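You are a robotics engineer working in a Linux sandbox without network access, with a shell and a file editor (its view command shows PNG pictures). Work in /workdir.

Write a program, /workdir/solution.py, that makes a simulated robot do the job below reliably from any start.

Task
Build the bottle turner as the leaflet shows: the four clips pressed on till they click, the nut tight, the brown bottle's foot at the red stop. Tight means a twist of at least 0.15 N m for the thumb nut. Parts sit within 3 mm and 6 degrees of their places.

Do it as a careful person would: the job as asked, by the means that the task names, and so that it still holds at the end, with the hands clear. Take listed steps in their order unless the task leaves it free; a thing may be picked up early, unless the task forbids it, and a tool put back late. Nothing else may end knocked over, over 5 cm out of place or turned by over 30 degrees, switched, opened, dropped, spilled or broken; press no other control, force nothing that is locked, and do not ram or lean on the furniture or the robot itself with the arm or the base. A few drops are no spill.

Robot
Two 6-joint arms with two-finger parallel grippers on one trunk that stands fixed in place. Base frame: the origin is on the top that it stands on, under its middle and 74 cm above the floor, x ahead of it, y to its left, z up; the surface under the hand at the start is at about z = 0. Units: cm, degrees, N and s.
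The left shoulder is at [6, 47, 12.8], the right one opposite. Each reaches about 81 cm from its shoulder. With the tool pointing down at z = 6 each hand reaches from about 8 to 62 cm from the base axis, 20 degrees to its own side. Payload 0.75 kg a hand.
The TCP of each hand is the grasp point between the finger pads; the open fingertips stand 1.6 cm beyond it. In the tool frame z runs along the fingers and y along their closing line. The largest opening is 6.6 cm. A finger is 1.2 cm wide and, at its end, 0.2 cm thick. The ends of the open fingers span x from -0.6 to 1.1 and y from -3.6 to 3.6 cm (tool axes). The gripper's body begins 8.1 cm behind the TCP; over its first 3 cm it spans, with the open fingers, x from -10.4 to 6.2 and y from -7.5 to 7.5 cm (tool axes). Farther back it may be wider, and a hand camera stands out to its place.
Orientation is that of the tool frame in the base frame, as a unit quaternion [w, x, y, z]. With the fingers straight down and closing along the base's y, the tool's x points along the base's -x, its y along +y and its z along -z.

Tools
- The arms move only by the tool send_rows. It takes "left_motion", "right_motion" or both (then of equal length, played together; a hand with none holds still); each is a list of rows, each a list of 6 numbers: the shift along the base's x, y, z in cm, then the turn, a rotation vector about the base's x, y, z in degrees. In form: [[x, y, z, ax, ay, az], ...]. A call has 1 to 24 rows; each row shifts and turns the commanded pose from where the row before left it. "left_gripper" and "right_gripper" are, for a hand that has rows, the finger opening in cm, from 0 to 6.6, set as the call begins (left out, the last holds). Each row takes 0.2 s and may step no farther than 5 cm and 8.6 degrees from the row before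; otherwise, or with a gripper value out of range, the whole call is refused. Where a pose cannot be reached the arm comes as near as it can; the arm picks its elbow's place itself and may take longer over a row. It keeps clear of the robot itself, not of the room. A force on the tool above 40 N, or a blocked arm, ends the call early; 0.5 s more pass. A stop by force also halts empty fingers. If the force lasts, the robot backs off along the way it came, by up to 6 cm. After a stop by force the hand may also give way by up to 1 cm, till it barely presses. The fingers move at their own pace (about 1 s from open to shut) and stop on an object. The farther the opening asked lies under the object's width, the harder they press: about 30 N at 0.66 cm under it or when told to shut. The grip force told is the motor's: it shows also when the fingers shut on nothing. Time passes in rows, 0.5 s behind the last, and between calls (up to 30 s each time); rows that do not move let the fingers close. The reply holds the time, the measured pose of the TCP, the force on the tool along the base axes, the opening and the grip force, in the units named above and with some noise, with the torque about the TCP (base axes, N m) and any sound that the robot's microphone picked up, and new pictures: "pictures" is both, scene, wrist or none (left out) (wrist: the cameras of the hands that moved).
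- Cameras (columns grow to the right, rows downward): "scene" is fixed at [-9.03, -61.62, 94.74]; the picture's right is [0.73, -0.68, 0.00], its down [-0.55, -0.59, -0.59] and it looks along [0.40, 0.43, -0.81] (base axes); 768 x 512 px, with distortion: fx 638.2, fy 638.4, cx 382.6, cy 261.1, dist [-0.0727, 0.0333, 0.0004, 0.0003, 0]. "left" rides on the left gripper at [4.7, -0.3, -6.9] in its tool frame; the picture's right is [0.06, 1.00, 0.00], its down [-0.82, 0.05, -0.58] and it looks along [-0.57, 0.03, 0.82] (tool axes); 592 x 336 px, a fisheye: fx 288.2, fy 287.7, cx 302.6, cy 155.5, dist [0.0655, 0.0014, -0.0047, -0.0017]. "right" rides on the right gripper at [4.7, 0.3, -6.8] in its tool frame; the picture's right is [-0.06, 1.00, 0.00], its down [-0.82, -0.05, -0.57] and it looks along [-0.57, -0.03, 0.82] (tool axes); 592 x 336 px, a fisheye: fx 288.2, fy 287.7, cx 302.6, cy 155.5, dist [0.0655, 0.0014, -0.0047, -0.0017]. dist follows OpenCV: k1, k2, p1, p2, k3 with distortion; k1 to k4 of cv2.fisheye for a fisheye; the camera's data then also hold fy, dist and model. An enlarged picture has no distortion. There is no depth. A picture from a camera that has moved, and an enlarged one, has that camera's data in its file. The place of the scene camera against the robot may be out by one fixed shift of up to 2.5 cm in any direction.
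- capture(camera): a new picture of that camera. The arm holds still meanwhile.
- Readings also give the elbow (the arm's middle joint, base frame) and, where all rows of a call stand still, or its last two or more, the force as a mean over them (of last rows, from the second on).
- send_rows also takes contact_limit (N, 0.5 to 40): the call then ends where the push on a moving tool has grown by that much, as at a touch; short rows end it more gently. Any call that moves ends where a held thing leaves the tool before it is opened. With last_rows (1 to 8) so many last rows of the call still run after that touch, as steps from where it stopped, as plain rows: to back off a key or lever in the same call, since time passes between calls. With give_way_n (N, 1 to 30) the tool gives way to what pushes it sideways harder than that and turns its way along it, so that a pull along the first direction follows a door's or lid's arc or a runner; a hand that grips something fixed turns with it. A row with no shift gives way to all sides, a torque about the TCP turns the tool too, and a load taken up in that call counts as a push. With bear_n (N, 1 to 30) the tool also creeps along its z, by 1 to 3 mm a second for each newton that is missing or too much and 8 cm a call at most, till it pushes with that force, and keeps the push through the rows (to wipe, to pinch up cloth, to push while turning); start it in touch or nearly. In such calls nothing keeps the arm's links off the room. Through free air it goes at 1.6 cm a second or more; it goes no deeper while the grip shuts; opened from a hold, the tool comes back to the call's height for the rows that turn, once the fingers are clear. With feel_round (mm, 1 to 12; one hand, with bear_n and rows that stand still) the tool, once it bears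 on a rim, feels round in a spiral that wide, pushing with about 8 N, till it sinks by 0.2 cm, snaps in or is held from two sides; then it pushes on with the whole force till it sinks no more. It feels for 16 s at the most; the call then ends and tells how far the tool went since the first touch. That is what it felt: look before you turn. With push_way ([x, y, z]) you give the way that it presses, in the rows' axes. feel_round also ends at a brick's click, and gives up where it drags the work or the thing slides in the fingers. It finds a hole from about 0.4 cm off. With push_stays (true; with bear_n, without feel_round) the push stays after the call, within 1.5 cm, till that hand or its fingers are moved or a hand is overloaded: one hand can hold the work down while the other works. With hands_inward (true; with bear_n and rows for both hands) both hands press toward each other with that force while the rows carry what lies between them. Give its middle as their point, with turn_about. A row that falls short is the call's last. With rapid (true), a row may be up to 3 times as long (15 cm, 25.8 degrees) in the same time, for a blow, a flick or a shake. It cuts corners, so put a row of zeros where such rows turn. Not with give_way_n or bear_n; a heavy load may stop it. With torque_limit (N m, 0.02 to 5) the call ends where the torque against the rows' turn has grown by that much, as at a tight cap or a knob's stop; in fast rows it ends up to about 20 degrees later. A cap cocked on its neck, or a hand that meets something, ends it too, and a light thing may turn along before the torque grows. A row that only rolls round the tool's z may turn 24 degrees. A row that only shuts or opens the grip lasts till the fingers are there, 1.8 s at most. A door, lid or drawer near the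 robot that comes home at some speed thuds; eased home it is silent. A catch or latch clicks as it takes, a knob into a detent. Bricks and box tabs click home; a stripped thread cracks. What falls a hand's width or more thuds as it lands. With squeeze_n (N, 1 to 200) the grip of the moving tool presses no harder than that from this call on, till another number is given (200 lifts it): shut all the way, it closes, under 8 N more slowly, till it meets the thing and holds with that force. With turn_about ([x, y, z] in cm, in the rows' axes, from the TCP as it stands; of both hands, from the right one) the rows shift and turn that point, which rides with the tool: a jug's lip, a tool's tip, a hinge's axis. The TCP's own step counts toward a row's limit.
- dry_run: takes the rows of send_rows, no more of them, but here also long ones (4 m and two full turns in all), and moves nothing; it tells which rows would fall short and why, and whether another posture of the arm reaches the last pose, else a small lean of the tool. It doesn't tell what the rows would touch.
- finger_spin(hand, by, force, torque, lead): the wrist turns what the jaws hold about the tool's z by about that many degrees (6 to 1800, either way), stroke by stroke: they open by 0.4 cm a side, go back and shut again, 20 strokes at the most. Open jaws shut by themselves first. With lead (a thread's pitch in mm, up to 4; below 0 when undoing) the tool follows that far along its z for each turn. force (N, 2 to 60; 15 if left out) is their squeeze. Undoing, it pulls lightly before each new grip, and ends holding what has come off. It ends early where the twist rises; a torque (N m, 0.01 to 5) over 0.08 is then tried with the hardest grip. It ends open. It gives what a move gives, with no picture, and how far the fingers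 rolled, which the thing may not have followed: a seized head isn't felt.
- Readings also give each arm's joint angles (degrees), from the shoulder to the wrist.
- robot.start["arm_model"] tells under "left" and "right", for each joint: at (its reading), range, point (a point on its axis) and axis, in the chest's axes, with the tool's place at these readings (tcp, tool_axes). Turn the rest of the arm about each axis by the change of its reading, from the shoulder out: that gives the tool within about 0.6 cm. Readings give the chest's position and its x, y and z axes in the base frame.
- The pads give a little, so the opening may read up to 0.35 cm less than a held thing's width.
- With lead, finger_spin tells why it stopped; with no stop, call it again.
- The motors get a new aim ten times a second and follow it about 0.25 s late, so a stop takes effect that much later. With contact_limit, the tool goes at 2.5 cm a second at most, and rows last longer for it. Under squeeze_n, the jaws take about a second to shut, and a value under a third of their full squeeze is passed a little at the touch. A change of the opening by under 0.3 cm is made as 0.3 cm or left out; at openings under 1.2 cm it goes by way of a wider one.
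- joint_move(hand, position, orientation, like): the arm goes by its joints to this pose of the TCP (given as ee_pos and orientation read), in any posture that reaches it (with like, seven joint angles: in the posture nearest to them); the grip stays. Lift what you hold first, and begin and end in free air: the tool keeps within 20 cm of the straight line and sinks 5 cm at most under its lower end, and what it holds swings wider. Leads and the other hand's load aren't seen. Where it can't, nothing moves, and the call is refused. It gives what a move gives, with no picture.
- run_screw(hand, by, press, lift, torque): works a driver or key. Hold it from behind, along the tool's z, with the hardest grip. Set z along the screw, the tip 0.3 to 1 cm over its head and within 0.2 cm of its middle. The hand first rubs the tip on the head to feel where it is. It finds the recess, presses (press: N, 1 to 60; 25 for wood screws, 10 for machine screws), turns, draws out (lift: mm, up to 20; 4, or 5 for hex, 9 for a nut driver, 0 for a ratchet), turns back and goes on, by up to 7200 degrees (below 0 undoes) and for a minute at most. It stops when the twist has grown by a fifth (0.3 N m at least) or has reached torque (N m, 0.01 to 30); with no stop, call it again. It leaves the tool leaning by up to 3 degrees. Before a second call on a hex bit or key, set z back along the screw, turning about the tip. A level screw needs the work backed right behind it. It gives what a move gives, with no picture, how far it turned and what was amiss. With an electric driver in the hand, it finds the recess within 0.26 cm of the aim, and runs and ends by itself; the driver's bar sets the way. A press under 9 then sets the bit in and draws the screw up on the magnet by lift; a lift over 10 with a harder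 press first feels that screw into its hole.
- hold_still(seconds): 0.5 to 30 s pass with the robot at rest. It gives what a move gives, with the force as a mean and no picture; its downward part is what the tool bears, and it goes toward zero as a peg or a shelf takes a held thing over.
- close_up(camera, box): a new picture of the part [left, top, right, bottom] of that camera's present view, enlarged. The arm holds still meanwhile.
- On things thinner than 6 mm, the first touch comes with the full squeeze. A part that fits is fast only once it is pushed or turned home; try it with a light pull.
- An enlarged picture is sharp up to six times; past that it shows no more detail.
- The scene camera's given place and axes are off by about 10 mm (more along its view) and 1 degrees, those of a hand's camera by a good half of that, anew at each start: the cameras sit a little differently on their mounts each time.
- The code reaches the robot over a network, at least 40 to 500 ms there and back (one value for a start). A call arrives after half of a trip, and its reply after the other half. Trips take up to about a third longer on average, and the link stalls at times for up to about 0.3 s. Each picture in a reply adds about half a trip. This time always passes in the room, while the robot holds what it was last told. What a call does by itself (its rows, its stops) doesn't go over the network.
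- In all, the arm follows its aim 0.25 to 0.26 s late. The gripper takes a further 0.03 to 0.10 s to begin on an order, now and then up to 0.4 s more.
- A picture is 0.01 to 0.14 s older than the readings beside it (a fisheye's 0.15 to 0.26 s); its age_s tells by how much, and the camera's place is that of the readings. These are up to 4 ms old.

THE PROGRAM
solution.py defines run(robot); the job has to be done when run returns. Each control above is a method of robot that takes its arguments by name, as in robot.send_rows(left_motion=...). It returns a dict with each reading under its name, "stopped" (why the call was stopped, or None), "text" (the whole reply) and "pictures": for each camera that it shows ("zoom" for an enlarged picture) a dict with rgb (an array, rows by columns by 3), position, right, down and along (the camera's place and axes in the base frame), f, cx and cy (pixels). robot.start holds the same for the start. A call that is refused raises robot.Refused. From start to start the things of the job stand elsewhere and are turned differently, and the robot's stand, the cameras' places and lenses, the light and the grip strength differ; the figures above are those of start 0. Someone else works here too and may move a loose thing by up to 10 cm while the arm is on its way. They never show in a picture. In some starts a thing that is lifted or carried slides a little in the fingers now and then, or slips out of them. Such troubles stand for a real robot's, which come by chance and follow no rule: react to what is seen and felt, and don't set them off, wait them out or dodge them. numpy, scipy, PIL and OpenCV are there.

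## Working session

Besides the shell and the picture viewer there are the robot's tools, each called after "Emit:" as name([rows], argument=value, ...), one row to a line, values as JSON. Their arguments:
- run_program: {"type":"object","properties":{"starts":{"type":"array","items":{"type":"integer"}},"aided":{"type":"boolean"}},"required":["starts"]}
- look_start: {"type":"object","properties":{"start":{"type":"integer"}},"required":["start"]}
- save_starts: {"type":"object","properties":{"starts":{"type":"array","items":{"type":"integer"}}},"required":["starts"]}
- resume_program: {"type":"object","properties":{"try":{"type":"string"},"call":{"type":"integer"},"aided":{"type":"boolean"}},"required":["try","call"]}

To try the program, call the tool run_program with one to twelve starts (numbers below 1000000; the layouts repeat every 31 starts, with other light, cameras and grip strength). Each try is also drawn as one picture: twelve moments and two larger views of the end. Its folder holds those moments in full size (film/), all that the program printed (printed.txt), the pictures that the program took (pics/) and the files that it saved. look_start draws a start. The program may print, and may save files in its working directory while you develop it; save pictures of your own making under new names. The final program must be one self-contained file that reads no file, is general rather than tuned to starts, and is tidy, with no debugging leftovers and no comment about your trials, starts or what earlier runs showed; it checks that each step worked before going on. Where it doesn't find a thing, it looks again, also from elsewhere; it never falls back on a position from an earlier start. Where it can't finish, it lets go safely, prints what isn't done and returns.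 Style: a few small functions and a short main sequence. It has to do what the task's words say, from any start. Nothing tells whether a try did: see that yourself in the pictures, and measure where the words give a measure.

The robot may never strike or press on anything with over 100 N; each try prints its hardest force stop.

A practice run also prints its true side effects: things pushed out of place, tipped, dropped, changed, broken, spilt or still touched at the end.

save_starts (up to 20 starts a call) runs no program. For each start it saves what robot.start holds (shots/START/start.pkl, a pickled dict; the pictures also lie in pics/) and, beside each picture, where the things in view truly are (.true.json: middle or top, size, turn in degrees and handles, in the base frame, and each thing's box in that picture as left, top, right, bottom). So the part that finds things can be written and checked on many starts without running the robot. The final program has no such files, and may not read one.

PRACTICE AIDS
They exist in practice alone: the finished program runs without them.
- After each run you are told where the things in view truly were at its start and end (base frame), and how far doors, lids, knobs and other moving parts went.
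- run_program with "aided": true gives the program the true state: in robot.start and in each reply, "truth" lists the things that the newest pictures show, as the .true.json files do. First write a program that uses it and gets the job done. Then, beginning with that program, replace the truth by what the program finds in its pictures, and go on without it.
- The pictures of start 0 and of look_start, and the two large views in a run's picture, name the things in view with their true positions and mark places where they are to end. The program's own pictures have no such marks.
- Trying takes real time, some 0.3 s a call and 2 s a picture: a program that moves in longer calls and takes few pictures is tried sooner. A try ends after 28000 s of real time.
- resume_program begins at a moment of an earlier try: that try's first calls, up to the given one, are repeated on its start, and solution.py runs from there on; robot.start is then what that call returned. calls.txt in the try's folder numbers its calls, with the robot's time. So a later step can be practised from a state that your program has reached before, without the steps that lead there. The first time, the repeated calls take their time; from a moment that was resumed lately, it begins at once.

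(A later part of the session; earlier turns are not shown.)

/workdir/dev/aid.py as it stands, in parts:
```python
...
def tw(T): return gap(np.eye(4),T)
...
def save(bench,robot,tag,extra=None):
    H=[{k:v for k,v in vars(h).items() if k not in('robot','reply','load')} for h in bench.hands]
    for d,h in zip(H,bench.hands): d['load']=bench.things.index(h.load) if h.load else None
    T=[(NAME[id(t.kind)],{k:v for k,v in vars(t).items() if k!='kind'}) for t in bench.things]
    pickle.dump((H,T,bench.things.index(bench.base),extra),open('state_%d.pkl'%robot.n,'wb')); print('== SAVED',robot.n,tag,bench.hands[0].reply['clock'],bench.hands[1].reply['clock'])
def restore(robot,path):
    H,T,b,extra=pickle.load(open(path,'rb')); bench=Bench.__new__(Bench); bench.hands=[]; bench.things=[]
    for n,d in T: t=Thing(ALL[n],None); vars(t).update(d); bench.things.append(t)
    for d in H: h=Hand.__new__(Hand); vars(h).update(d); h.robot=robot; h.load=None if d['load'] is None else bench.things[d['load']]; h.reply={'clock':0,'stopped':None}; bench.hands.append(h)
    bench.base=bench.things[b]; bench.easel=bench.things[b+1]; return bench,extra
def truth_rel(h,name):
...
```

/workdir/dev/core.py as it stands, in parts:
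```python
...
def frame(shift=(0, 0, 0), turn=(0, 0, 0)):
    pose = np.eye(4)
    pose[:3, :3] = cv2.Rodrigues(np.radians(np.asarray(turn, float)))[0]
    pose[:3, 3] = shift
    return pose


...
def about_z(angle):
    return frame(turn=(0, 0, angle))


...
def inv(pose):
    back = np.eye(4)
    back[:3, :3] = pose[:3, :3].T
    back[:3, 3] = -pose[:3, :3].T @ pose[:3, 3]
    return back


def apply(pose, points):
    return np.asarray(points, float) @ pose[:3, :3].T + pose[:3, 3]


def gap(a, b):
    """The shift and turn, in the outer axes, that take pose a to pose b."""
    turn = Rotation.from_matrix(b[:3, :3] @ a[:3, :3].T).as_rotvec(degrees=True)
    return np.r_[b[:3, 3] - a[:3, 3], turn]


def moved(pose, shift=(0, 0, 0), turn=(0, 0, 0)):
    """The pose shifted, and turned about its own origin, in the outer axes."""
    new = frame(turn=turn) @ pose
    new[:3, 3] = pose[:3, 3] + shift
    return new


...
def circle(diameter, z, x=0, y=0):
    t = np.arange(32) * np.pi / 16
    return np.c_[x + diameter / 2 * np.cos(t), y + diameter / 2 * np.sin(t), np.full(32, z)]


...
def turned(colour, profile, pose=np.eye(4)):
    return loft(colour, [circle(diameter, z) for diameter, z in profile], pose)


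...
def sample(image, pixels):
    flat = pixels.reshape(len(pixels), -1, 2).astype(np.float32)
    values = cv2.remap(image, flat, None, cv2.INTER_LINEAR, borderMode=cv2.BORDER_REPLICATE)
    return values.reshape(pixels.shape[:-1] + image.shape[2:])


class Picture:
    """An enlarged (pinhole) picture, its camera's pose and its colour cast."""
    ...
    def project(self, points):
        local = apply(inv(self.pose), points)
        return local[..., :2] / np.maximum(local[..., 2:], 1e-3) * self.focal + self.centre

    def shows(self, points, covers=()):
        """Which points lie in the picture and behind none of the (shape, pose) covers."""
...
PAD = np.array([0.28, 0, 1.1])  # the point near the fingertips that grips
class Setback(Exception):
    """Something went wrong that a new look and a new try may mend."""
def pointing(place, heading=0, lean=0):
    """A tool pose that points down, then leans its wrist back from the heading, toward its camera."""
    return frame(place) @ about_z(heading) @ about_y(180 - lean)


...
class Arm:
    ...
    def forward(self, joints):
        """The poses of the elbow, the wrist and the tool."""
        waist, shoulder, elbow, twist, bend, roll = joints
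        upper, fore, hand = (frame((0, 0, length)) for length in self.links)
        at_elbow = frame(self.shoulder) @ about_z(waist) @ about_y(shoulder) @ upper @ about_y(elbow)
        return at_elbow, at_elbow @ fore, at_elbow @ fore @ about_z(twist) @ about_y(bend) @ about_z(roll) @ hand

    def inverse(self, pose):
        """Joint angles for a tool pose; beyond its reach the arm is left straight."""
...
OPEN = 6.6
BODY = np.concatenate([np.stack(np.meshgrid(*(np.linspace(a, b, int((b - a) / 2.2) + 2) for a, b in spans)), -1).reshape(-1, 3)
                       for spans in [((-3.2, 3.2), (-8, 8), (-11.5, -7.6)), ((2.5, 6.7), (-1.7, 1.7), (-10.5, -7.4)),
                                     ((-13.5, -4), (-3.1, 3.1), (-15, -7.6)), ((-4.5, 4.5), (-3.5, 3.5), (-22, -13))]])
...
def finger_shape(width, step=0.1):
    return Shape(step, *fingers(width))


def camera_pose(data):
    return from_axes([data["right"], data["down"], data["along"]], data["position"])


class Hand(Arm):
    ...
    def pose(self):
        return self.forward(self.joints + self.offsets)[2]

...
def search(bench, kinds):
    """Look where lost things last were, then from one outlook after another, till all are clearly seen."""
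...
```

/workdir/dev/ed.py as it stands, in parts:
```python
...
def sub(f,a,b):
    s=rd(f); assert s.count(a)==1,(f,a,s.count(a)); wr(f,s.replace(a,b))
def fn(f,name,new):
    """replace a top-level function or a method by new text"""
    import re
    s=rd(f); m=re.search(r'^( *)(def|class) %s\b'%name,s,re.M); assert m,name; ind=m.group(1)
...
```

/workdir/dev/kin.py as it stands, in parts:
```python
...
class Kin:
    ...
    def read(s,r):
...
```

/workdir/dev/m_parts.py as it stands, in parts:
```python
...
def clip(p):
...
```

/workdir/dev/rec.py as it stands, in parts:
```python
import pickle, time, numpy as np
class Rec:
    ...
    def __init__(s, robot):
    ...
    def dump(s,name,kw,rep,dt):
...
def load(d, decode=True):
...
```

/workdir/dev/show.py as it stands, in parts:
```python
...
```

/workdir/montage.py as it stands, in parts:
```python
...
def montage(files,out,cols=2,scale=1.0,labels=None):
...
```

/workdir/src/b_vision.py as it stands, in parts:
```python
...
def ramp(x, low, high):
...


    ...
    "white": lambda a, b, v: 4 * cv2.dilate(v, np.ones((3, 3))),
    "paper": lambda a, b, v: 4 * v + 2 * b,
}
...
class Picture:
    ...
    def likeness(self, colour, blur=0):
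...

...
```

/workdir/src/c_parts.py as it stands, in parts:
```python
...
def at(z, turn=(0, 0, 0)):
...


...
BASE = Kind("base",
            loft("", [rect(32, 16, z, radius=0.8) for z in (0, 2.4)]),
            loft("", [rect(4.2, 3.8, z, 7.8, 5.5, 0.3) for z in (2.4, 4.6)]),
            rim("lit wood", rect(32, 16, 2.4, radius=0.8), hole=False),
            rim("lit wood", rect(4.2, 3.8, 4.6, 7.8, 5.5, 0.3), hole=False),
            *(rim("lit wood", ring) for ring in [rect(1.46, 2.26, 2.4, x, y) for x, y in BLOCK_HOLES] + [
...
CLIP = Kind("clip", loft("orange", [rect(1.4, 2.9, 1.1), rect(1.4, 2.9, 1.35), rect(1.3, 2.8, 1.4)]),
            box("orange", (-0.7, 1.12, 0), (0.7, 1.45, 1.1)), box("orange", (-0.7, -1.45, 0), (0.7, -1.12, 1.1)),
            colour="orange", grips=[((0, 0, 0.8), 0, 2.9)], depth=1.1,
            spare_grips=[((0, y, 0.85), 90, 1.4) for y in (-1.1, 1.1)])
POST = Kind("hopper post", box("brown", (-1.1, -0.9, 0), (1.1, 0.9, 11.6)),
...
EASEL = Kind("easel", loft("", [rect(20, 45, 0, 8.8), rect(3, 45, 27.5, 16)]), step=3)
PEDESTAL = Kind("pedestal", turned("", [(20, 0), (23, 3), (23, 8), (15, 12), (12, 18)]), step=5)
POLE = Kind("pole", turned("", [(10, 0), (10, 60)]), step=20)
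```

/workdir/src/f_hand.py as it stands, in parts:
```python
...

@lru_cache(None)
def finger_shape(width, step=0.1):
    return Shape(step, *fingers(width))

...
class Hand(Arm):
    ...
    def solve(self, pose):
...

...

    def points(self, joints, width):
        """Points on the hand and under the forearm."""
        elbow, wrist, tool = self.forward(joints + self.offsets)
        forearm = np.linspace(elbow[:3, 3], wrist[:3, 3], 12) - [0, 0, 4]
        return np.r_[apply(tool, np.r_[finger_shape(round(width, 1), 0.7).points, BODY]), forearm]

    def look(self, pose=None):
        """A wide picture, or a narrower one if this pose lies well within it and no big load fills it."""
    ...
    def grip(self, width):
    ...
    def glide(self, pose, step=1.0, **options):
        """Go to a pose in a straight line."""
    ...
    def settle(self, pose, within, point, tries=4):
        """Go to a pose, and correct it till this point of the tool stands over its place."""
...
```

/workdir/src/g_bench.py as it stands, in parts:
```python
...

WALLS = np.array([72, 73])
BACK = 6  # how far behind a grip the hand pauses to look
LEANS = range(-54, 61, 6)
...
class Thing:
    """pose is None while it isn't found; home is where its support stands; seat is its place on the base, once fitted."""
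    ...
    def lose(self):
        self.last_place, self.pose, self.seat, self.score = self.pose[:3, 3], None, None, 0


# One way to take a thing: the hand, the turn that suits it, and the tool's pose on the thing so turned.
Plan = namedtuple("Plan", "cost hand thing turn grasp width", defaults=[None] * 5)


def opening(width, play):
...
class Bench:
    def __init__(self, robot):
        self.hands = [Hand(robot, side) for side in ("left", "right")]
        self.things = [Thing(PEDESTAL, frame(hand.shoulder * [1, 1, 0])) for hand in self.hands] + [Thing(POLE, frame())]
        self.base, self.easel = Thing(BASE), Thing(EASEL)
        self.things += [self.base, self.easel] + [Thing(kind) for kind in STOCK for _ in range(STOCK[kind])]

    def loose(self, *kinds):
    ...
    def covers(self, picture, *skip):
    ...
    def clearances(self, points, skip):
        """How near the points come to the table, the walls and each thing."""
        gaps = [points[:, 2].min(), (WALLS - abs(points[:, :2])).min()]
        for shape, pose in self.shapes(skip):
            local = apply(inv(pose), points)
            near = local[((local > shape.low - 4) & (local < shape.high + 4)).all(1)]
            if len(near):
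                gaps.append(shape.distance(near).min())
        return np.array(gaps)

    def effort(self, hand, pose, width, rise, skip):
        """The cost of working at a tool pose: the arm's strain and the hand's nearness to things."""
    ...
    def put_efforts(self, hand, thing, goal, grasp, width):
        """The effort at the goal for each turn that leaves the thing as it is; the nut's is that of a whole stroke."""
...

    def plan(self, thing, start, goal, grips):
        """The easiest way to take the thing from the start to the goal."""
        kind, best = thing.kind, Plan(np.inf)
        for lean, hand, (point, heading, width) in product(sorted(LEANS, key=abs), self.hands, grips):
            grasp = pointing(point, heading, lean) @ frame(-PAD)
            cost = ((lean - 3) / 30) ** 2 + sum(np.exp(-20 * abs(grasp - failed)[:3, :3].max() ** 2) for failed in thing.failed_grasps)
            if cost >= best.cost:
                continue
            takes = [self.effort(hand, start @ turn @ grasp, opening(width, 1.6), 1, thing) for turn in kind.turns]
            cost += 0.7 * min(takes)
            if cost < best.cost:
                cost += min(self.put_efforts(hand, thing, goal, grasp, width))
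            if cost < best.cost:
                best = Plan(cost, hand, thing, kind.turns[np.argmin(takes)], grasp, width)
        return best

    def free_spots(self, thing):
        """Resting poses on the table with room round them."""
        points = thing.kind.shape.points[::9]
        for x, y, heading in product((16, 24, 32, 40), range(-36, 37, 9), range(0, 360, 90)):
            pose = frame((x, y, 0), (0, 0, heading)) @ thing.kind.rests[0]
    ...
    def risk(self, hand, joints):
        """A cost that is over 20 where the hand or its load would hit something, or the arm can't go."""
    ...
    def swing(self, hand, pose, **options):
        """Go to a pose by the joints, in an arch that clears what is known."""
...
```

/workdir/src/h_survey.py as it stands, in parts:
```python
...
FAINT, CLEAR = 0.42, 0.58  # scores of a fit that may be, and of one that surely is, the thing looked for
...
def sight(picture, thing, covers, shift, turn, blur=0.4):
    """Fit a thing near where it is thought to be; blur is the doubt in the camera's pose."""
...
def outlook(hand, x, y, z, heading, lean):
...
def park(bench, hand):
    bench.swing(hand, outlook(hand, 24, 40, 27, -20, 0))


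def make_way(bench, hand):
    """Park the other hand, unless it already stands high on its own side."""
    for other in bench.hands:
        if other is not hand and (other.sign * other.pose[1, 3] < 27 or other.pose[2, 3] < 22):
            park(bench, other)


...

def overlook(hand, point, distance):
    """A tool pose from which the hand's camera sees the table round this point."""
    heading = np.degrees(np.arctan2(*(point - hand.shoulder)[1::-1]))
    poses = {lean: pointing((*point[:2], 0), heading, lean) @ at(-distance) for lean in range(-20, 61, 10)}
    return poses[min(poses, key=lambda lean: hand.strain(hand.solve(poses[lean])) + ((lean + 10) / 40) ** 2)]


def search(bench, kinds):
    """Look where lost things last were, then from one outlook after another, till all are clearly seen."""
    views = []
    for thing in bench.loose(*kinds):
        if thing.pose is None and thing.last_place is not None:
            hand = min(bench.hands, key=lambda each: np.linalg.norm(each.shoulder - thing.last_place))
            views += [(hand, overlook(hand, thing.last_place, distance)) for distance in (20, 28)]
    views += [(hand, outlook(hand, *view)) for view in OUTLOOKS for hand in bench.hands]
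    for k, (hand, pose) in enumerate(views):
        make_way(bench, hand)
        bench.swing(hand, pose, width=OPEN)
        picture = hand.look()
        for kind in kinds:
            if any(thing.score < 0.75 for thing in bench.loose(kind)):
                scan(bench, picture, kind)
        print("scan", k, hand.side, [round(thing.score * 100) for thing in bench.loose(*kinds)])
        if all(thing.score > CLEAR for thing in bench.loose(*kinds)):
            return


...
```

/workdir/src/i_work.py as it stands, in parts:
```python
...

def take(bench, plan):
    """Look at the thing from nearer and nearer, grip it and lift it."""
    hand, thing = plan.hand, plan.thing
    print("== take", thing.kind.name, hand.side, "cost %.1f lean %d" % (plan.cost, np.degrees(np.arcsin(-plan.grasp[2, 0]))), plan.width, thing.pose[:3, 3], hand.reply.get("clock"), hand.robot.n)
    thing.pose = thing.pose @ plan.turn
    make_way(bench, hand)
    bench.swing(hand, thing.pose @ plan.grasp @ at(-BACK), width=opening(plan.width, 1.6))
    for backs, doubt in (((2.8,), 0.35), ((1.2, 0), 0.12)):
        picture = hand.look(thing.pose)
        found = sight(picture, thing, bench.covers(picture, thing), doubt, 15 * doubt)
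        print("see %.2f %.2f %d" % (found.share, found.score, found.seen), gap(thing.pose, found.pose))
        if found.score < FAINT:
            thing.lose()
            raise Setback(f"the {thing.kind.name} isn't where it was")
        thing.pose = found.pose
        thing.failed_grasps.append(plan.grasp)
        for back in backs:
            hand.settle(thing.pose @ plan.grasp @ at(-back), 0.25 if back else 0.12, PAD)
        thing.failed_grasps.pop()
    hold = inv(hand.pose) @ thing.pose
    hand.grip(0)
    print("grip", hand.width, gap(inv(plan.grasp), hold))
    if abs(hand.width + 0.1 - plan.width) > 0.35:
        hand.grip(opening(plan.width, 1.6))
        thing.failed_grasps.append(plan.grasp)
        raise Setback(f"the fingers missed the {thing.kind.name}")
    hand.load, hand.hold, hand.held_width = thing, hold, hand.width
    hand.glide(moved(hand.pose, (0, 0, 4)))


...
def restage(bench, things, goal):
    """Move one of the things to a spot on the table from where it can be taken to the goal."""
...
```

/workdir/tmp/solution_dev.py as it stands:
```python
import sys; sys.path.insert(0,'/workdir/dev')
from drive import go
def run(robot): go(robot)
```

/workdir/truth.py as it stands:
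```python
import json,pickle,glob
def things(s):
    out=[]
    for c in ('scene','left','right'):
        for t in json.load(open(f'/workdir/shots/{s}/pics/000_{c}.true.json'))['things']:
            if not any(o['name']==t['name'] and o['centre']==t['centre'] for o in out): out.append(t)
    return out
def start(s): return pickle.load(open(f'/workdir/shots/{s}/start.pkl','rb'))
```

```bash
cd /workdir && cp tmp/solution_dev.py solution.py; cd dev && python3 - <<'E'
from aid import *
out=pickle.load(open('../runs/033_start4/probe.pkl','rb'))
D={o[:5]:o[5] for o in out}
for w in (1.4,2.4,3.9):
  for az in (-5,-45):
    print('w',w,'az',az,' phi=-60,-35,-15,0,15,35,60,90')
    for flip in (0,1):
      for lean in (0,15,27,39):
        r=[D.get((w,az,phi,lean,flip)) for phi in (-60,-35,-15,0,15,35,60,90)]
        if any(r): print('  flip',flip,'lean',lean,' '.join('%5.1f'%x if x else '  -  ' for x in r))
print(set(o[6][o[6].find('('):][:60].split(':')[-1] for o in out))
E
```

```text
w 1.4 az -5  phi=-60,-35,-15,0,15,35,60,90
  flip 0 lean 0   -    14.2  13.4   -    13.4  14.4  14.8  14.3
  flip 0 lean 15   -    13.5  11.8  11.0  12.3  13.2  14.0  16.9
  flip 0 lean 27  13.6  12.4   -    10.9  11.1   -    14.0   -  
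  flip 0 lean 39  12.9  11.7   -    10.3  10.7   -    13.2   -  
  flip 1 lean 27   -    12.8   -     -     -     -     -     -  
  flip 1 lean 39  13.1  11.9   -     -     -    11.7  13.5   -  
w 1.4 az -45  phi=-60,-35,-15,0,15,35,60,90
  flip 0 lean 0   -    15.2   -    13.4   -    14.6  14.6  14.8
  flip 0 lean 15   -     -     -    12.3   -    13.0  14.7  15.8
  flip 0 lean 27  13.8  12.2   -     -     -    12.7  14.0   -  
  flip 0 lean 39   -    11.6   -     -     -    12.2  13.1   -  
  flip 1 lean 27  13.8   -     -     -     -     -     -     -  
w 2.4 az -5  phi=-60,-35,-15,0,15,35,60,90
  flip 0 lean 0  15.2  14.6  13.8   -    13.4  14.7  15.2  15.0
  flip 0 lean 15   -     -    12.2  11.0  12.5  13.5  14.2  16.9
  flip 0 lean 27  14.0  12.7  11.5  10.9   -    12.5  14.0   -  
  flip 0 lean 39  13.3  11.9   -    10.3  10.8  11.7  13.2   -  
  flip 1 lean 27   -     -     -     -     -    12.8  13.9   -  
  flip 1 lean 39  13.5  12.2   -     -     -    11.9  13.5   -  
w 2.4 az -45  phi=-60,-35,-15,0,15,35,60,90
  flip 0 lean 0   -    15.2   -    13.0   -    15.0  15.0   -  
  flip 0 lean 15   -    13.6   -     -     -    13.4  15.1  15.8
  flip 0 lean 27  13.9  12.4   -     -     -    12.8  14.4   -  
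  flip 0 lean 39   -     -     -    10.9   -    12.3  13.5   -  
w 3.9 az -5  phi=-60,-35,-15,0,15,35,60,90
  flip 0 lean 0  15.8  15.0  13.8   -     -     -    15.7  15.6
  flip 0 lean 15  15.3   -    12.2  11.0  12.6  13.9   -    16.9
  flip 0 lean 27  14.7  13.0   -    10.9  11.5  12.8  14.4   -  
  flip 0 lean 39  13.8  12.3  11.1  10.3   -     -    13.7   -  
  flip 1 lean 27   -     -     -     -     -    13.2   -     -  
  flip 1 lean 39   -    12.6   -     -     -    12.4  13.9   -  
w 3.9 az -45  phi=-60,-35,-15,0,15,35,60,90
  flip 0 lean 0  16.6   -     -    13.0   -    15.4  15.8   -  
  flip 0 lean 15  15.5  13.6   -    12.1   -    13.8  15.7  16.1
  flip 0 lean 27  14.6  12.4   -    11.3   -    13.1   -     -  
  flip 0 lean 39   -     -     -    10.7   -     -    14.0   -  
  flip 1 lean 27   -     -     -     -     -     -    15.1   -  
  flip 1 lean 39   -     -     -     -     -     -    14.4   -  
{" the arm would meet the robot's body; short by 0.3 cm", ')', 'h'}
```

```bash
cd /workdir/dev && cat > g1.py <<'E'
from aid import *
import re
out=pickle.load(open('../runs/033_start4/probe.pkl','rb')); S=np.array([6,47,0.])
data=[]
for w,az,phi,lean,flip,r,t in out:
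    if 'body' not in t and 'short' not in t and False: continue
    u=np.array([np.cos(np.radians(az)),np.sin(np.radians(az)),0])
    T=pointing(r*u+[0,0,.85],az+phi+180*flip,lean if flip else -lean)@frame(-PAD); data.append((w,az,T,(phi,lean,flip,round(r,1))))
for w,az,T,u,t in pickle.load(open('../runs/026_start4/probe.pkl','rb')):
    m=re.search(r'row (\d+)',t)
    if m and int(m.group(1))>6:
        k=int(m.group(1)); sh=float(re.search(r'short by ([\d.]+)',t).group(1))
        data.append((w,az,moved(T,-S-u*(.4*(k-6)+.2)),None))
print(len(data))
F=[apply(T,finger_shape(round(w,1),.3).points) for w,az,T,_ in data]; B=[apply(T,BODY) for w,az,T,_ in data]
az=np.array([d[1] for d in data])
# lower envelope: least radius reached by finger / body points by height and azimuth
for name,P in (('fingers',F),('body',B)):
    A=np.concatenate(P); r=np.hypot(*A[:,:2].T); a=np.degrees(np.arctan2(A[:,1],A[:,0]))
    print(name)
    for a0 in range(-80,30,10):
        print(a0,' '.join('%5.1f'%r[k].min() if (k:=(abs(a-a0)<5)&(A[:,2]>=z)&(A[:,2]<z+1)).any() else '  -  ' for z in range(0,18)))
pickle.dump((data,F,B),open('../tmp/guard.pkl','wb'))
E
python3 g1.py
```

```text
361
fingers
-80   -    12.2  12.2  11.8  10.6  10.6  10.2   9.8   9.7   9.7   9.6   9.7  10.2   -     -     -     -     -  
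-70  10.8  10.0  10.1  10.3  10.5  10.4  10.2  10.0   9.8   9.9   9.9   9.7   9.9   -     -     -     -     -  
-60   9.9  10.0  10.3  10.6  10.5  10.7  10.5  10.2  10.2   9.9   9.8   9.9  10.0   -     -     -     -     -  
-50  10.3  10.5  10.9  11.1  11.4  11.0  10.5  10.1  10.2  10.2  10.3  10.3  10.3   -     -     -     -     -  
-40  10.3  10.5  11.0  11.4  11.4  11.0  10.6  10.3  10.3  10.2  10.4  10.7  10.8   -     -     -     -     -  
-30  10.3  10.4  11.0  11.3  11.4  11.1  10.8  10.5  10.6  10.4  10.2  10.7  10.8   -     -     -     -     -  
-20   9.8  10.0  10.5  10.8  10.9  10.9  10.6  10.2  10.3  10.4  10.4  10.5  10.5   -     -     -     -     -  
-10   9.6   9.8  10.2  10.6  10.7  10.6  10.4  10.1  10.1   9.9   9.9   9.8  10.1   -     -     -     -     -  
0   9.6   9.8  10.1  10.4  10.7  10.6  10.4  10.2   9.9   9.5   9.5   9.5   9.6   -     -     -     -     -  
10   9.8  10.0  10.4  10.8  10.9  10.9  10.6  10.2   9.9   9.8   9.8  10.2  10.3   -     -     -     -     -  
20  11.3  11.4  11.5  11.6  11.4  11.4  11.0  10.8  10.9  10.6  10.5  10.5  10.6   -     -     -     -     -  
body
-80   -    24.6  18.0  19.4  17.2  16.8  11.9  10.7   9.3   5.9   8.0   5.9   7.3   5.9   5.1   5.3   9.9   8.5
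-70  24.5  23.0  19.3  16.7  15.6  14.5  12.3  12.2   8.3   6.3   8.7   5.7   4.9   5.2   6.7   5.3   7.3   7.7
-60  25.4  24.0  22.3  19.7  17.1  15.3  13.4  10.7   7.3   5.8   6.4   5.2   6.2   5.1   6.2   6.9   8.4   7.2
-50  25.1  23.7  22.5  21.0  19.5  14.7  13.3  12.5   8.3   6.2   6.1   6.2   6.1   6.1   5.4   6.7   5.3   8.3
-40  22.6  21.3  19.9  18.6  17.2  15.2  13.9  12.1   7.6   5.9   6.4   6.1   5.5   6.1   6.0   6.1   6.7   7.2
-30  24.5  23.1  21.6  19.5  18.0  15.3  15.6  10.1   7.9   6.2   6.3   5.9   5.9   5.8   4.7   6.0   6.9   6.8
-20  24.0  22.6  21.3  19.8  18.5  14.2  15.3  11.4   5.8   5.8   5.7   5.4   5.7   5.7   7.1   6.6   5.2   7.9
-10  22.8  21.4  20.1  18.8  17.4  16.0  14.1  12.1   8.6   6.2   6.3   5.2   5.2   5.2   5.6   5.2   5.6   6.7
0  25.0  23.5  22.1  20.6  19.1  15.1  12.9   9.0   7.5   5.5   6.6   5.5   6.5   5.5   6.5   5.6   5.8   6.6
10  25.0  23.5  22.1  20.6  18.9  14.0  16.0   9.9   9.0   6.2   6.7   5.3   6.5   5.4   7.1   5.5   5.2   8.1
20  24.5  23.1  21.5  19.8  18.4  17.5  14.1  12.1   7.6   7.2   7.0   5.2   5.7   5.3   4.7   5.3   6.9   8.9
```

```bash
cd /workdir && grep -n -A22 "take bottle" runs/032_start22/out.txt | head -50 | cut -c1-170; for s in 2; do grep -A26 "take bottle" runs/032_start$s/out.txt | cut -c1-170; done;  grep -A14 "insert bottle" runs/030_start3/out.txt runs/031_start12/out.txt -h | cut -c1-170
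```

```text
476:== take bottle right cost 1.6 lean 36 5.8 [ 48.9  -26.84   3.7 ] 771.9 461
477-see 0.71 0.65 865 [-0.33  0.39 -0.12 -0.71  0.34 -0.03]
478-  settle 1 [-0.12 -0.09  0.06]
479-see 0.74 0.69 961 [ 0.   -0.01 -0.02 -0.11  0.03 -0.01]
480-  settle 1 [ 0.08 -0.01 -0.07]
481-  settle 3 [ 0.03 -0.07  0.04]
482-grip 5.68 [ 0.01 -0.06 -0.07 -0.15  0.07  0.19]
483-== insert bottle effort 0.3 472
484-held 0.56 0.38 637 [-0.03  0.06 -0.09  0.15  2.09 -0.03] 
485-base 0.00 0.00 0 0.35 [0. 0. 0. 0. 0. 0.]
486-held 0.54 0.22 623 [ 0.   -0.   -0.    0.01  0.1  -0.01] 
487-base 0.00 0.00 0 0.36 [0. 0. 0. 0. 0. 0.]
488-held 0.60 0.28 602 [ 0.   -0.    0.01  0.22  1.77  0.39] 
489-base 0.00 0.00 0 0.36 [0. 0. 0. 0. 0. 0.]
490-held 0.55 0.27 618 [ 0.    0.   -0.    0.1  -0.85  0.15] 
491-base 0.00 0.00 0 0.37 [0. 0. 0. 0. 0. 0.]
492-held 0.56 0.24 621 [-0.    0.   -0.   -0.04 -0.62 -0.76] 
493-base 0.96 0.97 103 0.35 [ 0.09 -0.   -0.02 -0.01 -0.04  0.07]
494-held 0.55 0.26 617 [-0.   -0.    0.    0.31  0.7   0.5 ] 
495-base 0.00 0.00 0 0.38 [0. 0. 0. 0. 0. 0.]
496-held 0.53 0.27 606 [ 0.02  0.01 -0.01  0.27  0.1  -0.37] 
497-base 0.00 0.00 0 0.36 [0. 0. 0. 0. 0. 0.]
498-Setback: the place of the bottle can't be seen.
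== take bottle right cost 0.4 lean 18 5.8 [ 43.66 -37.95   3.7 ] 852.0 501
see 0.83 0.73 938 [-0.25  0.22  0.05 -0.17  0.   -0.22]
  settle 1 [ 0.   -0.08  0.03]
see 0.88 0.80 1073 [ 0.01 -0.03  0.02 -0.4   0.06  0.07]
  settle 1 [-0.07  0.    0.23]
  settle 1 [-0.    0.01  0.08]
grip 5.71 [-0.03  0.01 -0.07  0.05 -0.06  0.1 ]
== insert bottle effort 0.1 510
held 0.74 0.74 972 [ 0.04  0.01 -0.03  0.    0.23  0.18] 
base 1.00 1.00 248 0.35 [ 0.02 -0.    0.03 -0.01 -0.02 -0.01]
held 0.75 0.75 972 [ 0.   -0.   -0.    0.1   0.04 -0.11] 
base 1.00 1.00 264 0.35 [ 0.08 -0.03  0.02 -0.01 -0.05  0.04]
held 0.71 0.71 972 [-0.   -0.    0.    0.05 -0.    0.04] 
base 1.00 1.00 156 0.35 [ 0.01 -0.   -0.   -0.   -0.    0.03]
held 0.75 0.75 971 [-0.    0.   -0.    0.02  0.04 -0.04] 
base 0.97 0.97 352 0.11 [ 0.09 -0.05 -0.04 -0.04 -0.11  0.05]
  hover [ 1.07  0.01  5.73 -0.    0.15 -0.04]
held 0.75 0.74 972 [ 0.   -0.   -0.   -0.02  0.02 -0.01] 
base 1.00 1.00 310 0.35 [-0.05  0.01  0.02 -0.01  0.02 -0.06]
  hover [ 0.98  0.03  4.86 -0.02  0.12 -0.04]
held 0.74 0.74 971 [-0.    0.   -0.    0.05  0.02  0.07] 
base 1.00 1.00 337 0.35 [-0.07  0.02  0.04 -0.03  0.02 -0.06]
  hover [ 0.9  -0.01  4.2  -0.19 -0.34 -0.16]
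  sink 0 [ 0.84 -0.03  3.89 -0.19 -0.34 -0.16] [1.2, -0.4, 2.2]  
  sink 0 [ 0.72  0.01  3.49 -0.26 -0.43 -0.15] [-0.6, -1.9, 1.5]  
  sink 0 [ 0.65  0.06  3.08  0.05 -0.05  0.01] [6.2, 11.7, -3.0]  
  sink 0 [ 0.6  -0.05  2.46  0.12  0.04 -0.02] [1.0, 1.6, 0.7]  
== insert bottle effort 0.1 395
held 0.77 0.77 1019 [-0.01 -0.07 -0.05 -0.1   0.16  0.13] 
base 0.98 0.98 248 0.08 [-0.08 -0.1   0.02 -0.04  0.07 -0.05]
  hover [ 1.14  0.    5.4   0.08 -0.26 -0.16]
held 0.78 0.77 1019 [ 0.   -0.   -0.   -0.07  0.03 -0.  ] 
base 1.00 1.00 254 0.35 [ 0.01 -0.   -0.01  0.01 -0.    0.06]
  hover [ 0.97  0.06  4.6   0.2   0.15 -0.14]
held 0.77 0.77 1019 [-0.    0.    0.   -0.04  0.01  0.01] 
base 1.00 1.00 286 0.35 [ 0.04 -0.01 -0.01 -0.02 -0.01 -0.  ]
  hover [ 0.76 -0.06  4.18 -0.39  0.13  0.19]
  sink 0 [ 0.85 -0.04  3.57 -0.03 -0.15  0.31] [2.5, 3.4, 2.7]  
  sink 0 [ 0.72 -0.03  3.25 -0.12 -0.23  0.08] [-8.2, -14.1, -4.7]  
  sink 0 [ 0.62 -0.    2.73 -0.   -0.04 -0.02] [-0.7, -0.8, -0.4]  
  sink 0 [ 0.51  0.01  2.15 -0.04  0.12 -0.04] [0.1, 1.4, 2.3]  
  sink 0 [ 0.28  0.09  1.74  0.08  0.46 -0.01] [-1.6, -4.8, -1.0]  
--
== insert bottle effort 0.2 451
held 0.75 0.76 963 [-0.03 -0.02 -0.02 -0.05  0.4   0.15] 
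base 1.00 1.00 177 0.35 [-0.15 -0.01 -0.02 -0.01  0.07 -0.17]
held 0.72 0.72 964 [ 0.01 -0.   -0.01  0.13  0.04 -0.13] 
base 0.98 0.99 318 0.07 [-0.17 -0.1  -0.02 -0.03  0.07 -0.25]
  hover [ 1.19  0.02  5.04 -0.21 -0.46 -0.08]
held 0.79 0.79 963 [-0.01  0.    0.01  0.    0.    0.06] 
base 1.00 1.00 258 0.35 [ 0.01  0.    0.   -0.   -0.01  0.04]
  hover [ 0.89  0.08  4.95  0.13  0.19 -0.17]
held 0.78 0.78 963 [ 0.    0.   -0.    0.02  0.01  0.  ] 
base 1.00 1.00 241 0.35 [ 0.05 -0.   -0.08 -0.01  0.01  0.05]
  hover [0.78 0.08 4.1  0.1  0.11 0.2 ]
  sink 0 [ 0.79 -0.02  3.82 -0.3  -0.03 -0.22] [2.3, 2.9, 2.8]  
  sink 0 [ 0.79 -0.02  3.4  -0.29 -0.38 -0.05] [-0.9, -2.9, 0.7]  
  sink 0 [ 0.64  0.    2.93 -0.05 -0.13 -0.14] [2.3, 4.0, 1.7]  
```

```bash
cd /workdir/dev && python3 show.py 032_start22 472 490
```

```text
(no output)
```

View /workdir/tmp/m.png

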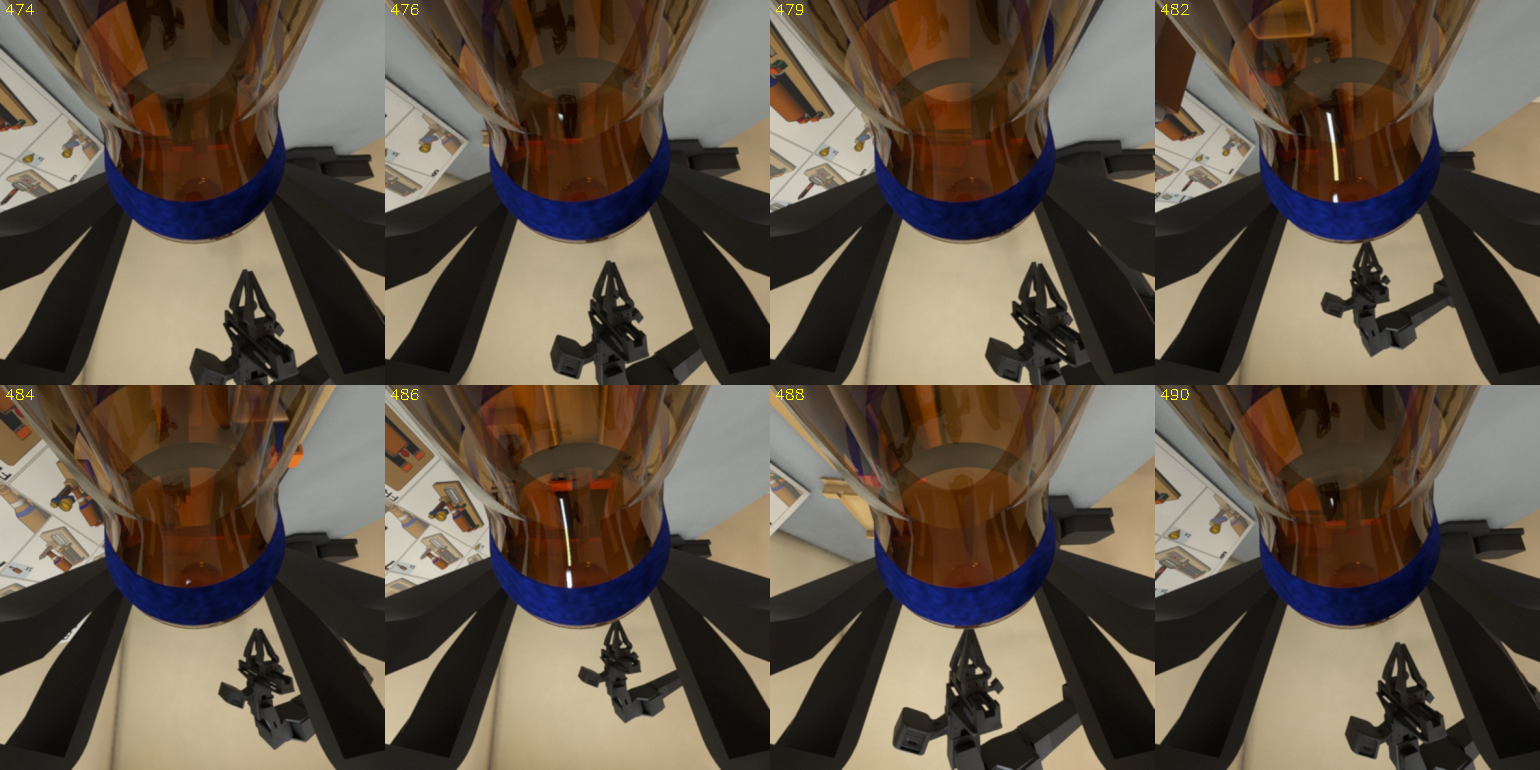

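```bash
cd /workdir && cp -r src tmp/src_ctx6 && cd dev && cat > w3.py <<'E'
from aid import *
from rec import load
import truth
from montage import montage
ims=[]
for s in (2,4,5,9,22,25):
    log=load('../runs/032_start%d'%s,decode=False); L=[l.split()[2] for l in open('../runs/032_start%d/out.txt'%s) if 'SAVED' in l]
    b,_=restore(None,'../runs/032_start%d/state_%s.pkl'%(s,L[2])); h=b.hands[0]
    for n,name,kw,rep,dt in log[int(L[1]):int(L[2])]:
        if name=='close_up' and kw['camera']=='left':
            d=dict(rep['pictures']['zoom']); d['rgb']=cv2.imdecode(d['rgb'],1)
            h.joints=h.inverse(camera_pose(d)@inv(h.told_mount)); p=Picture(d,h.pose@h.mount,h.cast)
            xs=np.arange(16,64,.5); ys=np.arange(80,44,-.5); P=np.stack(np.meshgrid(xs,ys,[0]),-1)[:,:,0]
            px=p.project(P); seen=p.shows(P.reshape(-1,3),[(finger_shape(OPEN),h.pose)]).reshape(P.shape[:2])
            a,bb,v=(sample(t,px) for t in p.tints)
            im=sample(p.image,px)[:,:,::-1]*seen[...,None]; t=np.clip((a-bb)*400+60,0,255)*seen
            im=np.vstack([im,np.dstack([t]*3)]).astype(np.uint8); im[[20,40,92,112],::4]=(0,0,255); ims.append((np.ascontiguousarray(im),'%d/%d'%(s,n)))
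            print(s,n,h.pose[:3,3].round(),[round(float(np.median((a-bb)[i][seen[i]])),2) if seen[i].sum()>5 else None for i in range(71,0,-4)])
montage([i[0] for i in ims],'../tmp/m.png',9,2,[i[1] for i in ims])
E
python3 w3.py
```

```text
2 25 [24. 28. 28.] [0.01, 0.01, 0.02, 0.03, 0.02, 0.02, 0.02, 0.03, 0.03, 0.03, 0.03, 0.04, None, None, None, None, None, None]
2 29 [37. 33. 26.] [0.03, 0.05, 0.02, 0.03, 0.03, 0.03, 0.04, 0.04, 0.04, 0.04, 0.04, 0.05, 0.23, 0.26, 0.25, 0.25, 0.24, 0.25]
4 24 [24. 28. 28.] [0.02, 0.02, 0.03, 0.03, 0.03, 0.03, 0.03, 0.04, 0.04, 0.04, 0.04, 0.05, 0.24, None, None, None, None, None]
4 28 [37. 33. 26.] [0.05, 0.03, 0.05, 0.04, 0.05, 0.05, 0.06, 0.06, 0.06, 0.05, 0.06, 0.06, 0.13, 0.27, 0.27, 0.26, 0.26, 0.26]
4 32 [28. 22. 26.] [0.05, 0.05, 0.04, 0.03, 0.04, 0.05, 0.05, 0.05, 0.05, 0.05, 0.06, 0.07, 0.15, 0.28, None, None, None, None]
5 25 [24. 28. 28.] [0.05, 0.05, 0.05, 0.06, 0.07, 0.07, 0.08, 0.23, 0.3, 0.28, 0.27, 0.27, 0.27, None, None, None, None, None]
5 29 [37. 33. 26.] [0.04, 0.05, 0.05, 0.06, 0.07, 0.07, 0.08, 0.23, 0.29, 0.28, 0.28, 0.28, 0.28, 0.29, 0.28, 0.28, 0.28, 0.28]
5 33 [28. 22. 26.] [0.04, 0.05, 0.05, 0.06, 0.06, 0.07, 0.07, 0.23, 0.29, 0.28, 0.28, 0.28, 0.28, 0.29, 0.29, 0.29, 0.29, None]
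5 39 [30. 44. 26.] [0.01, 0.02, 0.03, 0.04, 0.05, 0.06, 0.07, 0.26, 0.29, 0.28, 0.28, 0.28, 0.27, 0.27, 0.29, 0.34, None, None]
5 43 [24. 10. 26.] [0.03, None, None, None, None, None, None, None, None, None, None, None, None, None, None, None, None, None]
5 49 [40. 20. 24.] [0.07, 0.08, 0.08, 0.07, 0.07, 0.07, 0.07, 0.25, 0.29, 0.29, 0.28, 0.28, 0.28, 0.29, 0.29, None, None, None]
9 25 [24. 28. 28.] [0.02, 0.03, 0.04, 0.04, 0.03, 0.03, 0.04, 0.04, 0.05, 0.05, 0.05, 0.05, 0.22, None, None, None, None, None]
9 29 [37. 33. 26.] [0.04, 0.04, 0.05, 0.05, 0.05, 0.06, 0.06, 0.06, 0.06, 0.06, 0.06, 0.07, 0.24, 0.29, 0.27, 0.26, 0.26, 0.26]
22 28 [24. 28. 28.] [0.01, 0.01, 0.02, 0.02, 0.02, 0.03, 0.02, 0.03, 0.03, 0.03, 0.03, 0.03, 0.03, None, None, None, None, None]
22 32 [37. 33. 26.] [0.02, 0.02, 0.03, 0.1, 0.04, 0.03, 0.04, 0.04, 0.04, 0.03, 0.03, 0.04, 0.04, 0.04, 0.04, 0.05, 0.06, 0.2]
22 36 [28. 22. 26.] [0.01, 0.01, 0.01, 0.02, 0.02, 0.02, 0.03, 0.03, 0.03, 0.03, 0.03, 0.04, 0.04, 0.04, 0.05, 0.05, 0.06, None]
25 25 [24. 28. 28.] [0.01, 0.03, 0.02, 0.02, 0.02, 0.02, 0.03, 0.03, 0.03, 0.04, 0.04, 0.04, 0.24, None, None, None, None, None]
25 29 [37. 33. 26.] [0.02, 0.02, 0.02, 0.03, 0.03, 0.04, 0.04, 0.04, 0.04, 0.04, 0.04, 0.04, 0.12, 0.26, 0.25, 0.25, 0.25, 0.25]
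```

View /workdir/tmp/m.png

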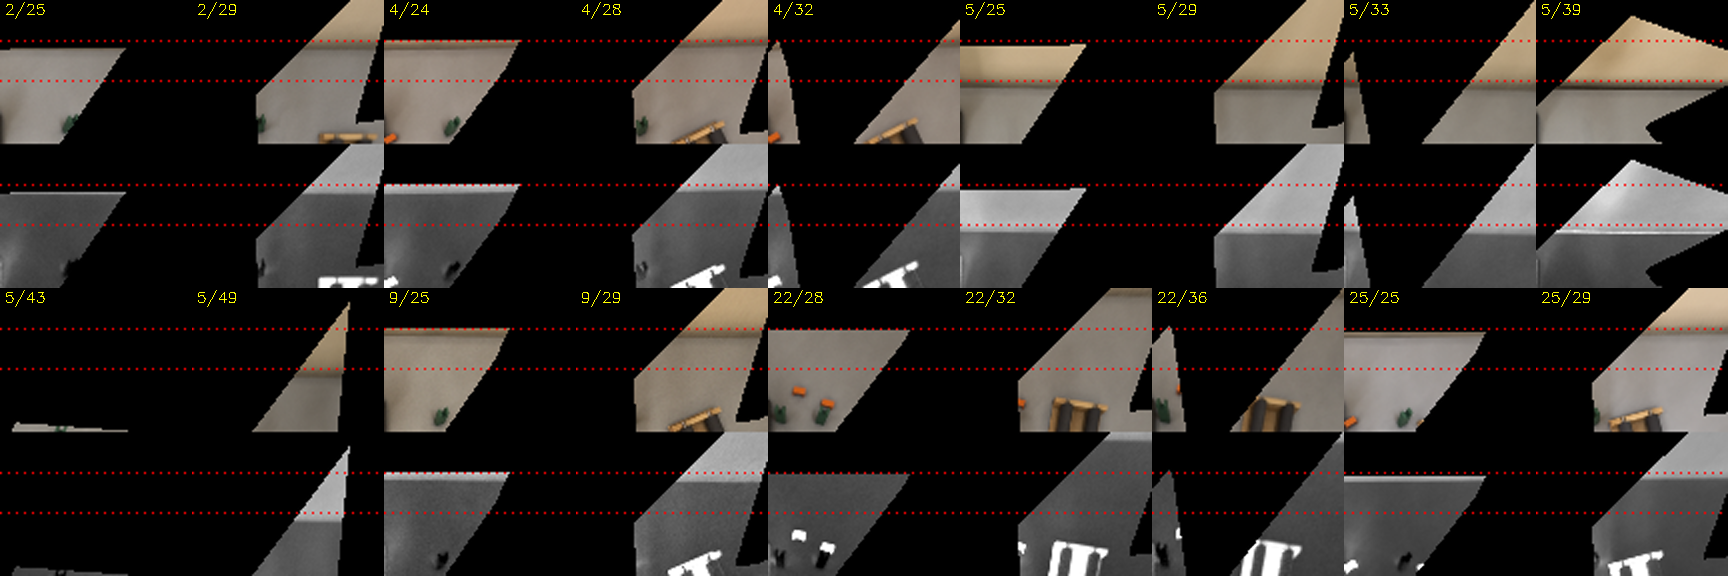

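```bash
cd /workdir/dev && python3 - <<'E'
from ed import *
sub('b_vision.py','''    "paper": lambda''','''    "grey": lambda a, b, v: ramp(a - b, 0.2, 0.1),
    "paper": lambda''')
fn('f_hand.py','points','''
    def points(self, joints, width):
        """Points on the hand, under the forearm and round the elbow."""
        elbow, wrist, tool = self.forward(joints + self.offsets)
        forearm = np.linspace(elbow[:3, 3], wrist[:3, 3], 12) - [0, 0, 4]
        return np.r_[apply(tool, np.r_[finger_shape(round(width, 1), 0.7).points, BODY]), forearm, elbow[:3, 3] + ELBOW]
''')
sub('f_hand.py','''

@lru_cache''','''ELBOW = circle(14, 0)[::4]


@lru_cache''')
sub('g_bench.py','''WALLS = np.array([72, 73])
''','''BACK_WALL = 68
''')
sub('g_bench.py','''        self.base, self.easel = Thing(BASE), Thing(EASEL)
''','''        self.base, self.easel = Thing(BASE), Thing(EASEL)
        self.left_wall = self.hands[0].shoulder[1] + 9  # taken to be close by till the table is seen to go farther
''')
sub('g_bench.py','(WALLS - abs(points[:, :2])).min()]','BACK_WALL - points[:, 0].max(), self.left_wall - points[:, 1].max()]')
sub('g_bench.py','''# One way to take a thing: the hand, the turn that suits it, and the tool's pose on the thing so turned.
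Plan = namedtuple("Plan", "cost hand thing turn grasp width", defaults=[None] * 5)
''','''# One way to take a thing: the hand, how the thing is turned for it, the tool's pose on the thing so turned,
# and the width between the fingers once they grip and before.
Plan = namedtuple("Plan", "cost hand thing turn grasp width opening", defaults=[None] * 6)
''')
fn('g_bench.py','plan','''
    def plan(self, thing, start, goal, grips):
        """The easiest way to take the thing from the start to the goal; the pads square up a thing that they meet askew."""
        kind, best = thing.kind, Plan(np.inf)
        for lean, hand, (point, heading, width) in product(sorted(LEANS, key=abs), self.hands, grips):
            skew = (heading + 45) % 90 - 45
            grasp, wide = pointing(point, heading - skew, lean) @ frame(-PAD), opening(width, 1.6 + abs(skew) / 20)
            cost = ((lean - 3) / 30) ** 2 + (skew / 30) ** 2
            cost += sum(np.exp(-20 * abs(grasp - failed)[:3, :3].max() ** 2) for failed in thing.failed_grasps)
            if cost >= best.cost:
                continue
            turns = [turn @ frame(point) @ about_z(skew) @ inv(frame(point)) for turn in kind.turns]
            takes = [self.effort(hand, start @ turn @ grasp, wide, 1, thing) for turn in turns]
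            cost += 0.7 * min(takes)
            if cost < best.cost:
                cost += min(self.put_efforts(hand, thing, goal, grasp, width))
            if cost < best.cost:
                best = Plan(cost, hand, thing, turns[np.argmin(takes)], grasp, width, wide)
        return best
''')
sub('c_parts.py','spare_grips=[((0, y, 0.85), 90, 1.4) for y in (-1.1, 1.1)])','''spare_grips=[((0, y, 0.85), 90 + skew, 1.4) for y in (-0.75, 0.75) for skew in (0, 18, -18, 34, -34)]
            + [((0, 0, 0.85), skew, 2.9) for skew in (12, -12)])''')
sub('c_parts.py','[(20, 0), (23, 3), (23, 8), (15, 12), (12, 18)]','[(20.8, 0), (23, 3), (23, 6), (21.4, 10), (15, 12), (12, 18)]')
fn('i_work.py','take','''
def take(bench, plan):
    """Look at the thing from nearer and nearer, grip it and lift it."""
    hand, thing, grasp = plan.hand, plan.thing, plan.turn @ plan.grasp
    print("== take", thing.kind.name, hand.side, "cost %.1f lean %d" % (plan.cost, np.degrees(np.arcsin(-plan.grasp[2, 0]))), plan.width, plan.opening, thing.pose[:3, 3], hand.reply.get("clock"), hand.robot.n)
    thing.failed_grasps.append(plan.grasp)
    make_way(bench, hand)
    bench.swing(hand, thing.pose @ grasp @ at(-BACK), width=plan.opening)
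    for backs, doubt in (((2.8,), 0.35), ((1.2, 0), 0.12)):
        picture = hand.look(thing.pose)
        found = sight(picture, thing, bench.covers(picture, thing), doubt, 15 * doubt)
        print("see %.2f %.2f %d" % (found.share, found.score, found.seen), gap(thing.pose, found.pose))
        if found.score < FAINT:
            thing.lose()
            raise Setback(f"the {thing.kind.name} isn't where it was")
        thing.pose = found.pose
        for back in backs:
            hand.settle(thing.pose @ grasp @ at(-back), 0.25 if back else 0.12, PAD)
    hold = inv(hand.pose) @ thing.pose @ plan.turn
    hand.grip(0)
    print("grip", hand.width, gap(inv(plan.grasp), hold))
    if abs(hand.width + 0.1 - plan.width) > 0.35:
        hand.grip(plan.opening)
        raise Setback(f"the fingers missed the {thing.kind.name}")
    hand.load, hand.hold, hand.held_width = thing, hold, hand.width
    thing.failed_grasps.pop()
    hand.glide(moved(hand.pose, (0, 0, 4)))
''')
sub('g_bench.py','''self.last_place, self.pose, self.seat, self.score = self.pose[:3, 3], None, None, 0''','''self.last_place, self.pose, self.seat, self.score = self.pose[:3, 3], None, None, 0
        self.failed_grasps = []''')
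sub('h_survey.py','outlook(hand, 24, 40, 27, -20, 0)','outlook(hand, 32, 39, 25, -15, 0)')
sub('h_survey.py','''def overlook(''','''def table_edge(picture, start):
    """How far to the left of this y the picture shows the grey table top, and so no wall."""
    for y in np.arange(start, 80, 0.5):
        line = np.linspace([20, y, 0], [60, y, 0], 40)
        line = line[picture.shows(line, picture.fingers)]
        if len(line) < 6 or np.median(sample(picture.likeness("grey"), picture.project(line))) < 0.5:
            return y
    return 80


def overlook(''')
sub('h_survey.py','''        make_way(bench, hand)
        bench.swing(hand, pose, width=OPEN)
        picture = hand.look()
''','''        if bench.risk(hand, hand.solve(pose)) >= 20:
            continue
        make_way(bench, hand)
        bench.swing(hand, pose, width=OPEN)
        picture = hand.look()
        bench.left_wall = max(bench.left_wall, table_edge(picture, bench.left_wall - 2) - 1.5)
''')
sub('h_survey.py','print("scan", k, hand.side,','print("scan", k, hand.side, bench.left_wall,')
E
cd .. && python3 build.py && cd dev && python3 - <<'E'
import re
s=open('aid.py').read()
s=s.replace("pickle.dump((H,T,bench.things.index(bench.base),extra)","H[0]['wall']=bench.left_wall; pickle.dump((H,T,bench.things.index(bench.base),extra)")
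s=s.replace("bench.easel=bench.things[b+1];","bench.easel=bench.things[b+1]; bench.left_wall=H[0].get('wall',56.5 if 'start5/' in path else 66.5);")
open('aid.py','w').write(s)
E
cat > p4.py <<'E'
from aid import *
import re,time
for s in (4,9,25,5):
    L=[l for l in open('../runs/032_start%d/out.txt'%s) if 'SAVED' in l]
    n=L[-1].split()[2]
    b,done=restore(None,'../runs/032_start%d/state_%s.pkl'%(s,n))
    b.things[0].kind=b.things[1].kind=PEDESTAL
    th=b.loose(CLIP)[0]; G=b.base.pose@frame((3.4,.6,5.4)); t0=time.time()
    c,P,spot=restage(b,[th],G); print(s,'restage',c,P.cost,P.width,P.opening,tw(P.turn),'lean',np.degrees(np.arcsin(-P.grasp[2,0])),tw(spot),time.time()-t0)
    T=th.pose@P.turn@P.grasp; print(P.hand.solve(T),b.clearances(P.hand.points(P.hand.solve(T),P.opening),th))
E
python3 p4.py
```

```text
4 restage 4.888587530270814 3.7131365924875195 1.4 4.699999999999999 [  0.42  -0.13   0.     0.     0.   146.  ] lean -24.000000000000004 [16. 27.  0.  0.  0. 90.] 11.271804094314575
[ -7.39   4.2  136.86   2.32  61.23  -1.39] [ 0.24 30.62 12.72  0.57  2.28]
9 restage 3.9862791610998327 2.8763093213382964 2.9 5.1 [   0.    0.    0.   -0.   -0. -168.] lean -24.000000000000004 [32. 36.  0.  0.  0.  0.] 12.496454954147339
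[-52.78   3.75 136.76   1.24  62.57   5.73] [ 0.24 41.89 14.25  0.46  1.    2.11  3.04  1.91  1.94  1.79  1.77  0.9 ]
25 restage 5.247063426874268 4.036567529679477 1.4 4.699999999999999 [  0.42  -0.13   0.     0.     0.   146.  ] lean -24.000000000000004 [16. 27.  0.  0.  0.  0.] 14.538728952407837
[ -2.8    4.23 136.9    1.86  61.3    1.88] [ 0.24 30.7  11.91  0.5   2.91  0.39]
5 restage 3.708819950567125 2.4847160011372207 1.4 3.9 [  0.23  -0.04   0.     0.     0.   162.  ] lean -24.000000000000004 [24.  9.  0.  0.  0. 90.] 12.243695735931396
[-33.14   5.41 135.32  -6.59  63.16  -3.28] [ 0.24 33.22  4.26  1.04]
```

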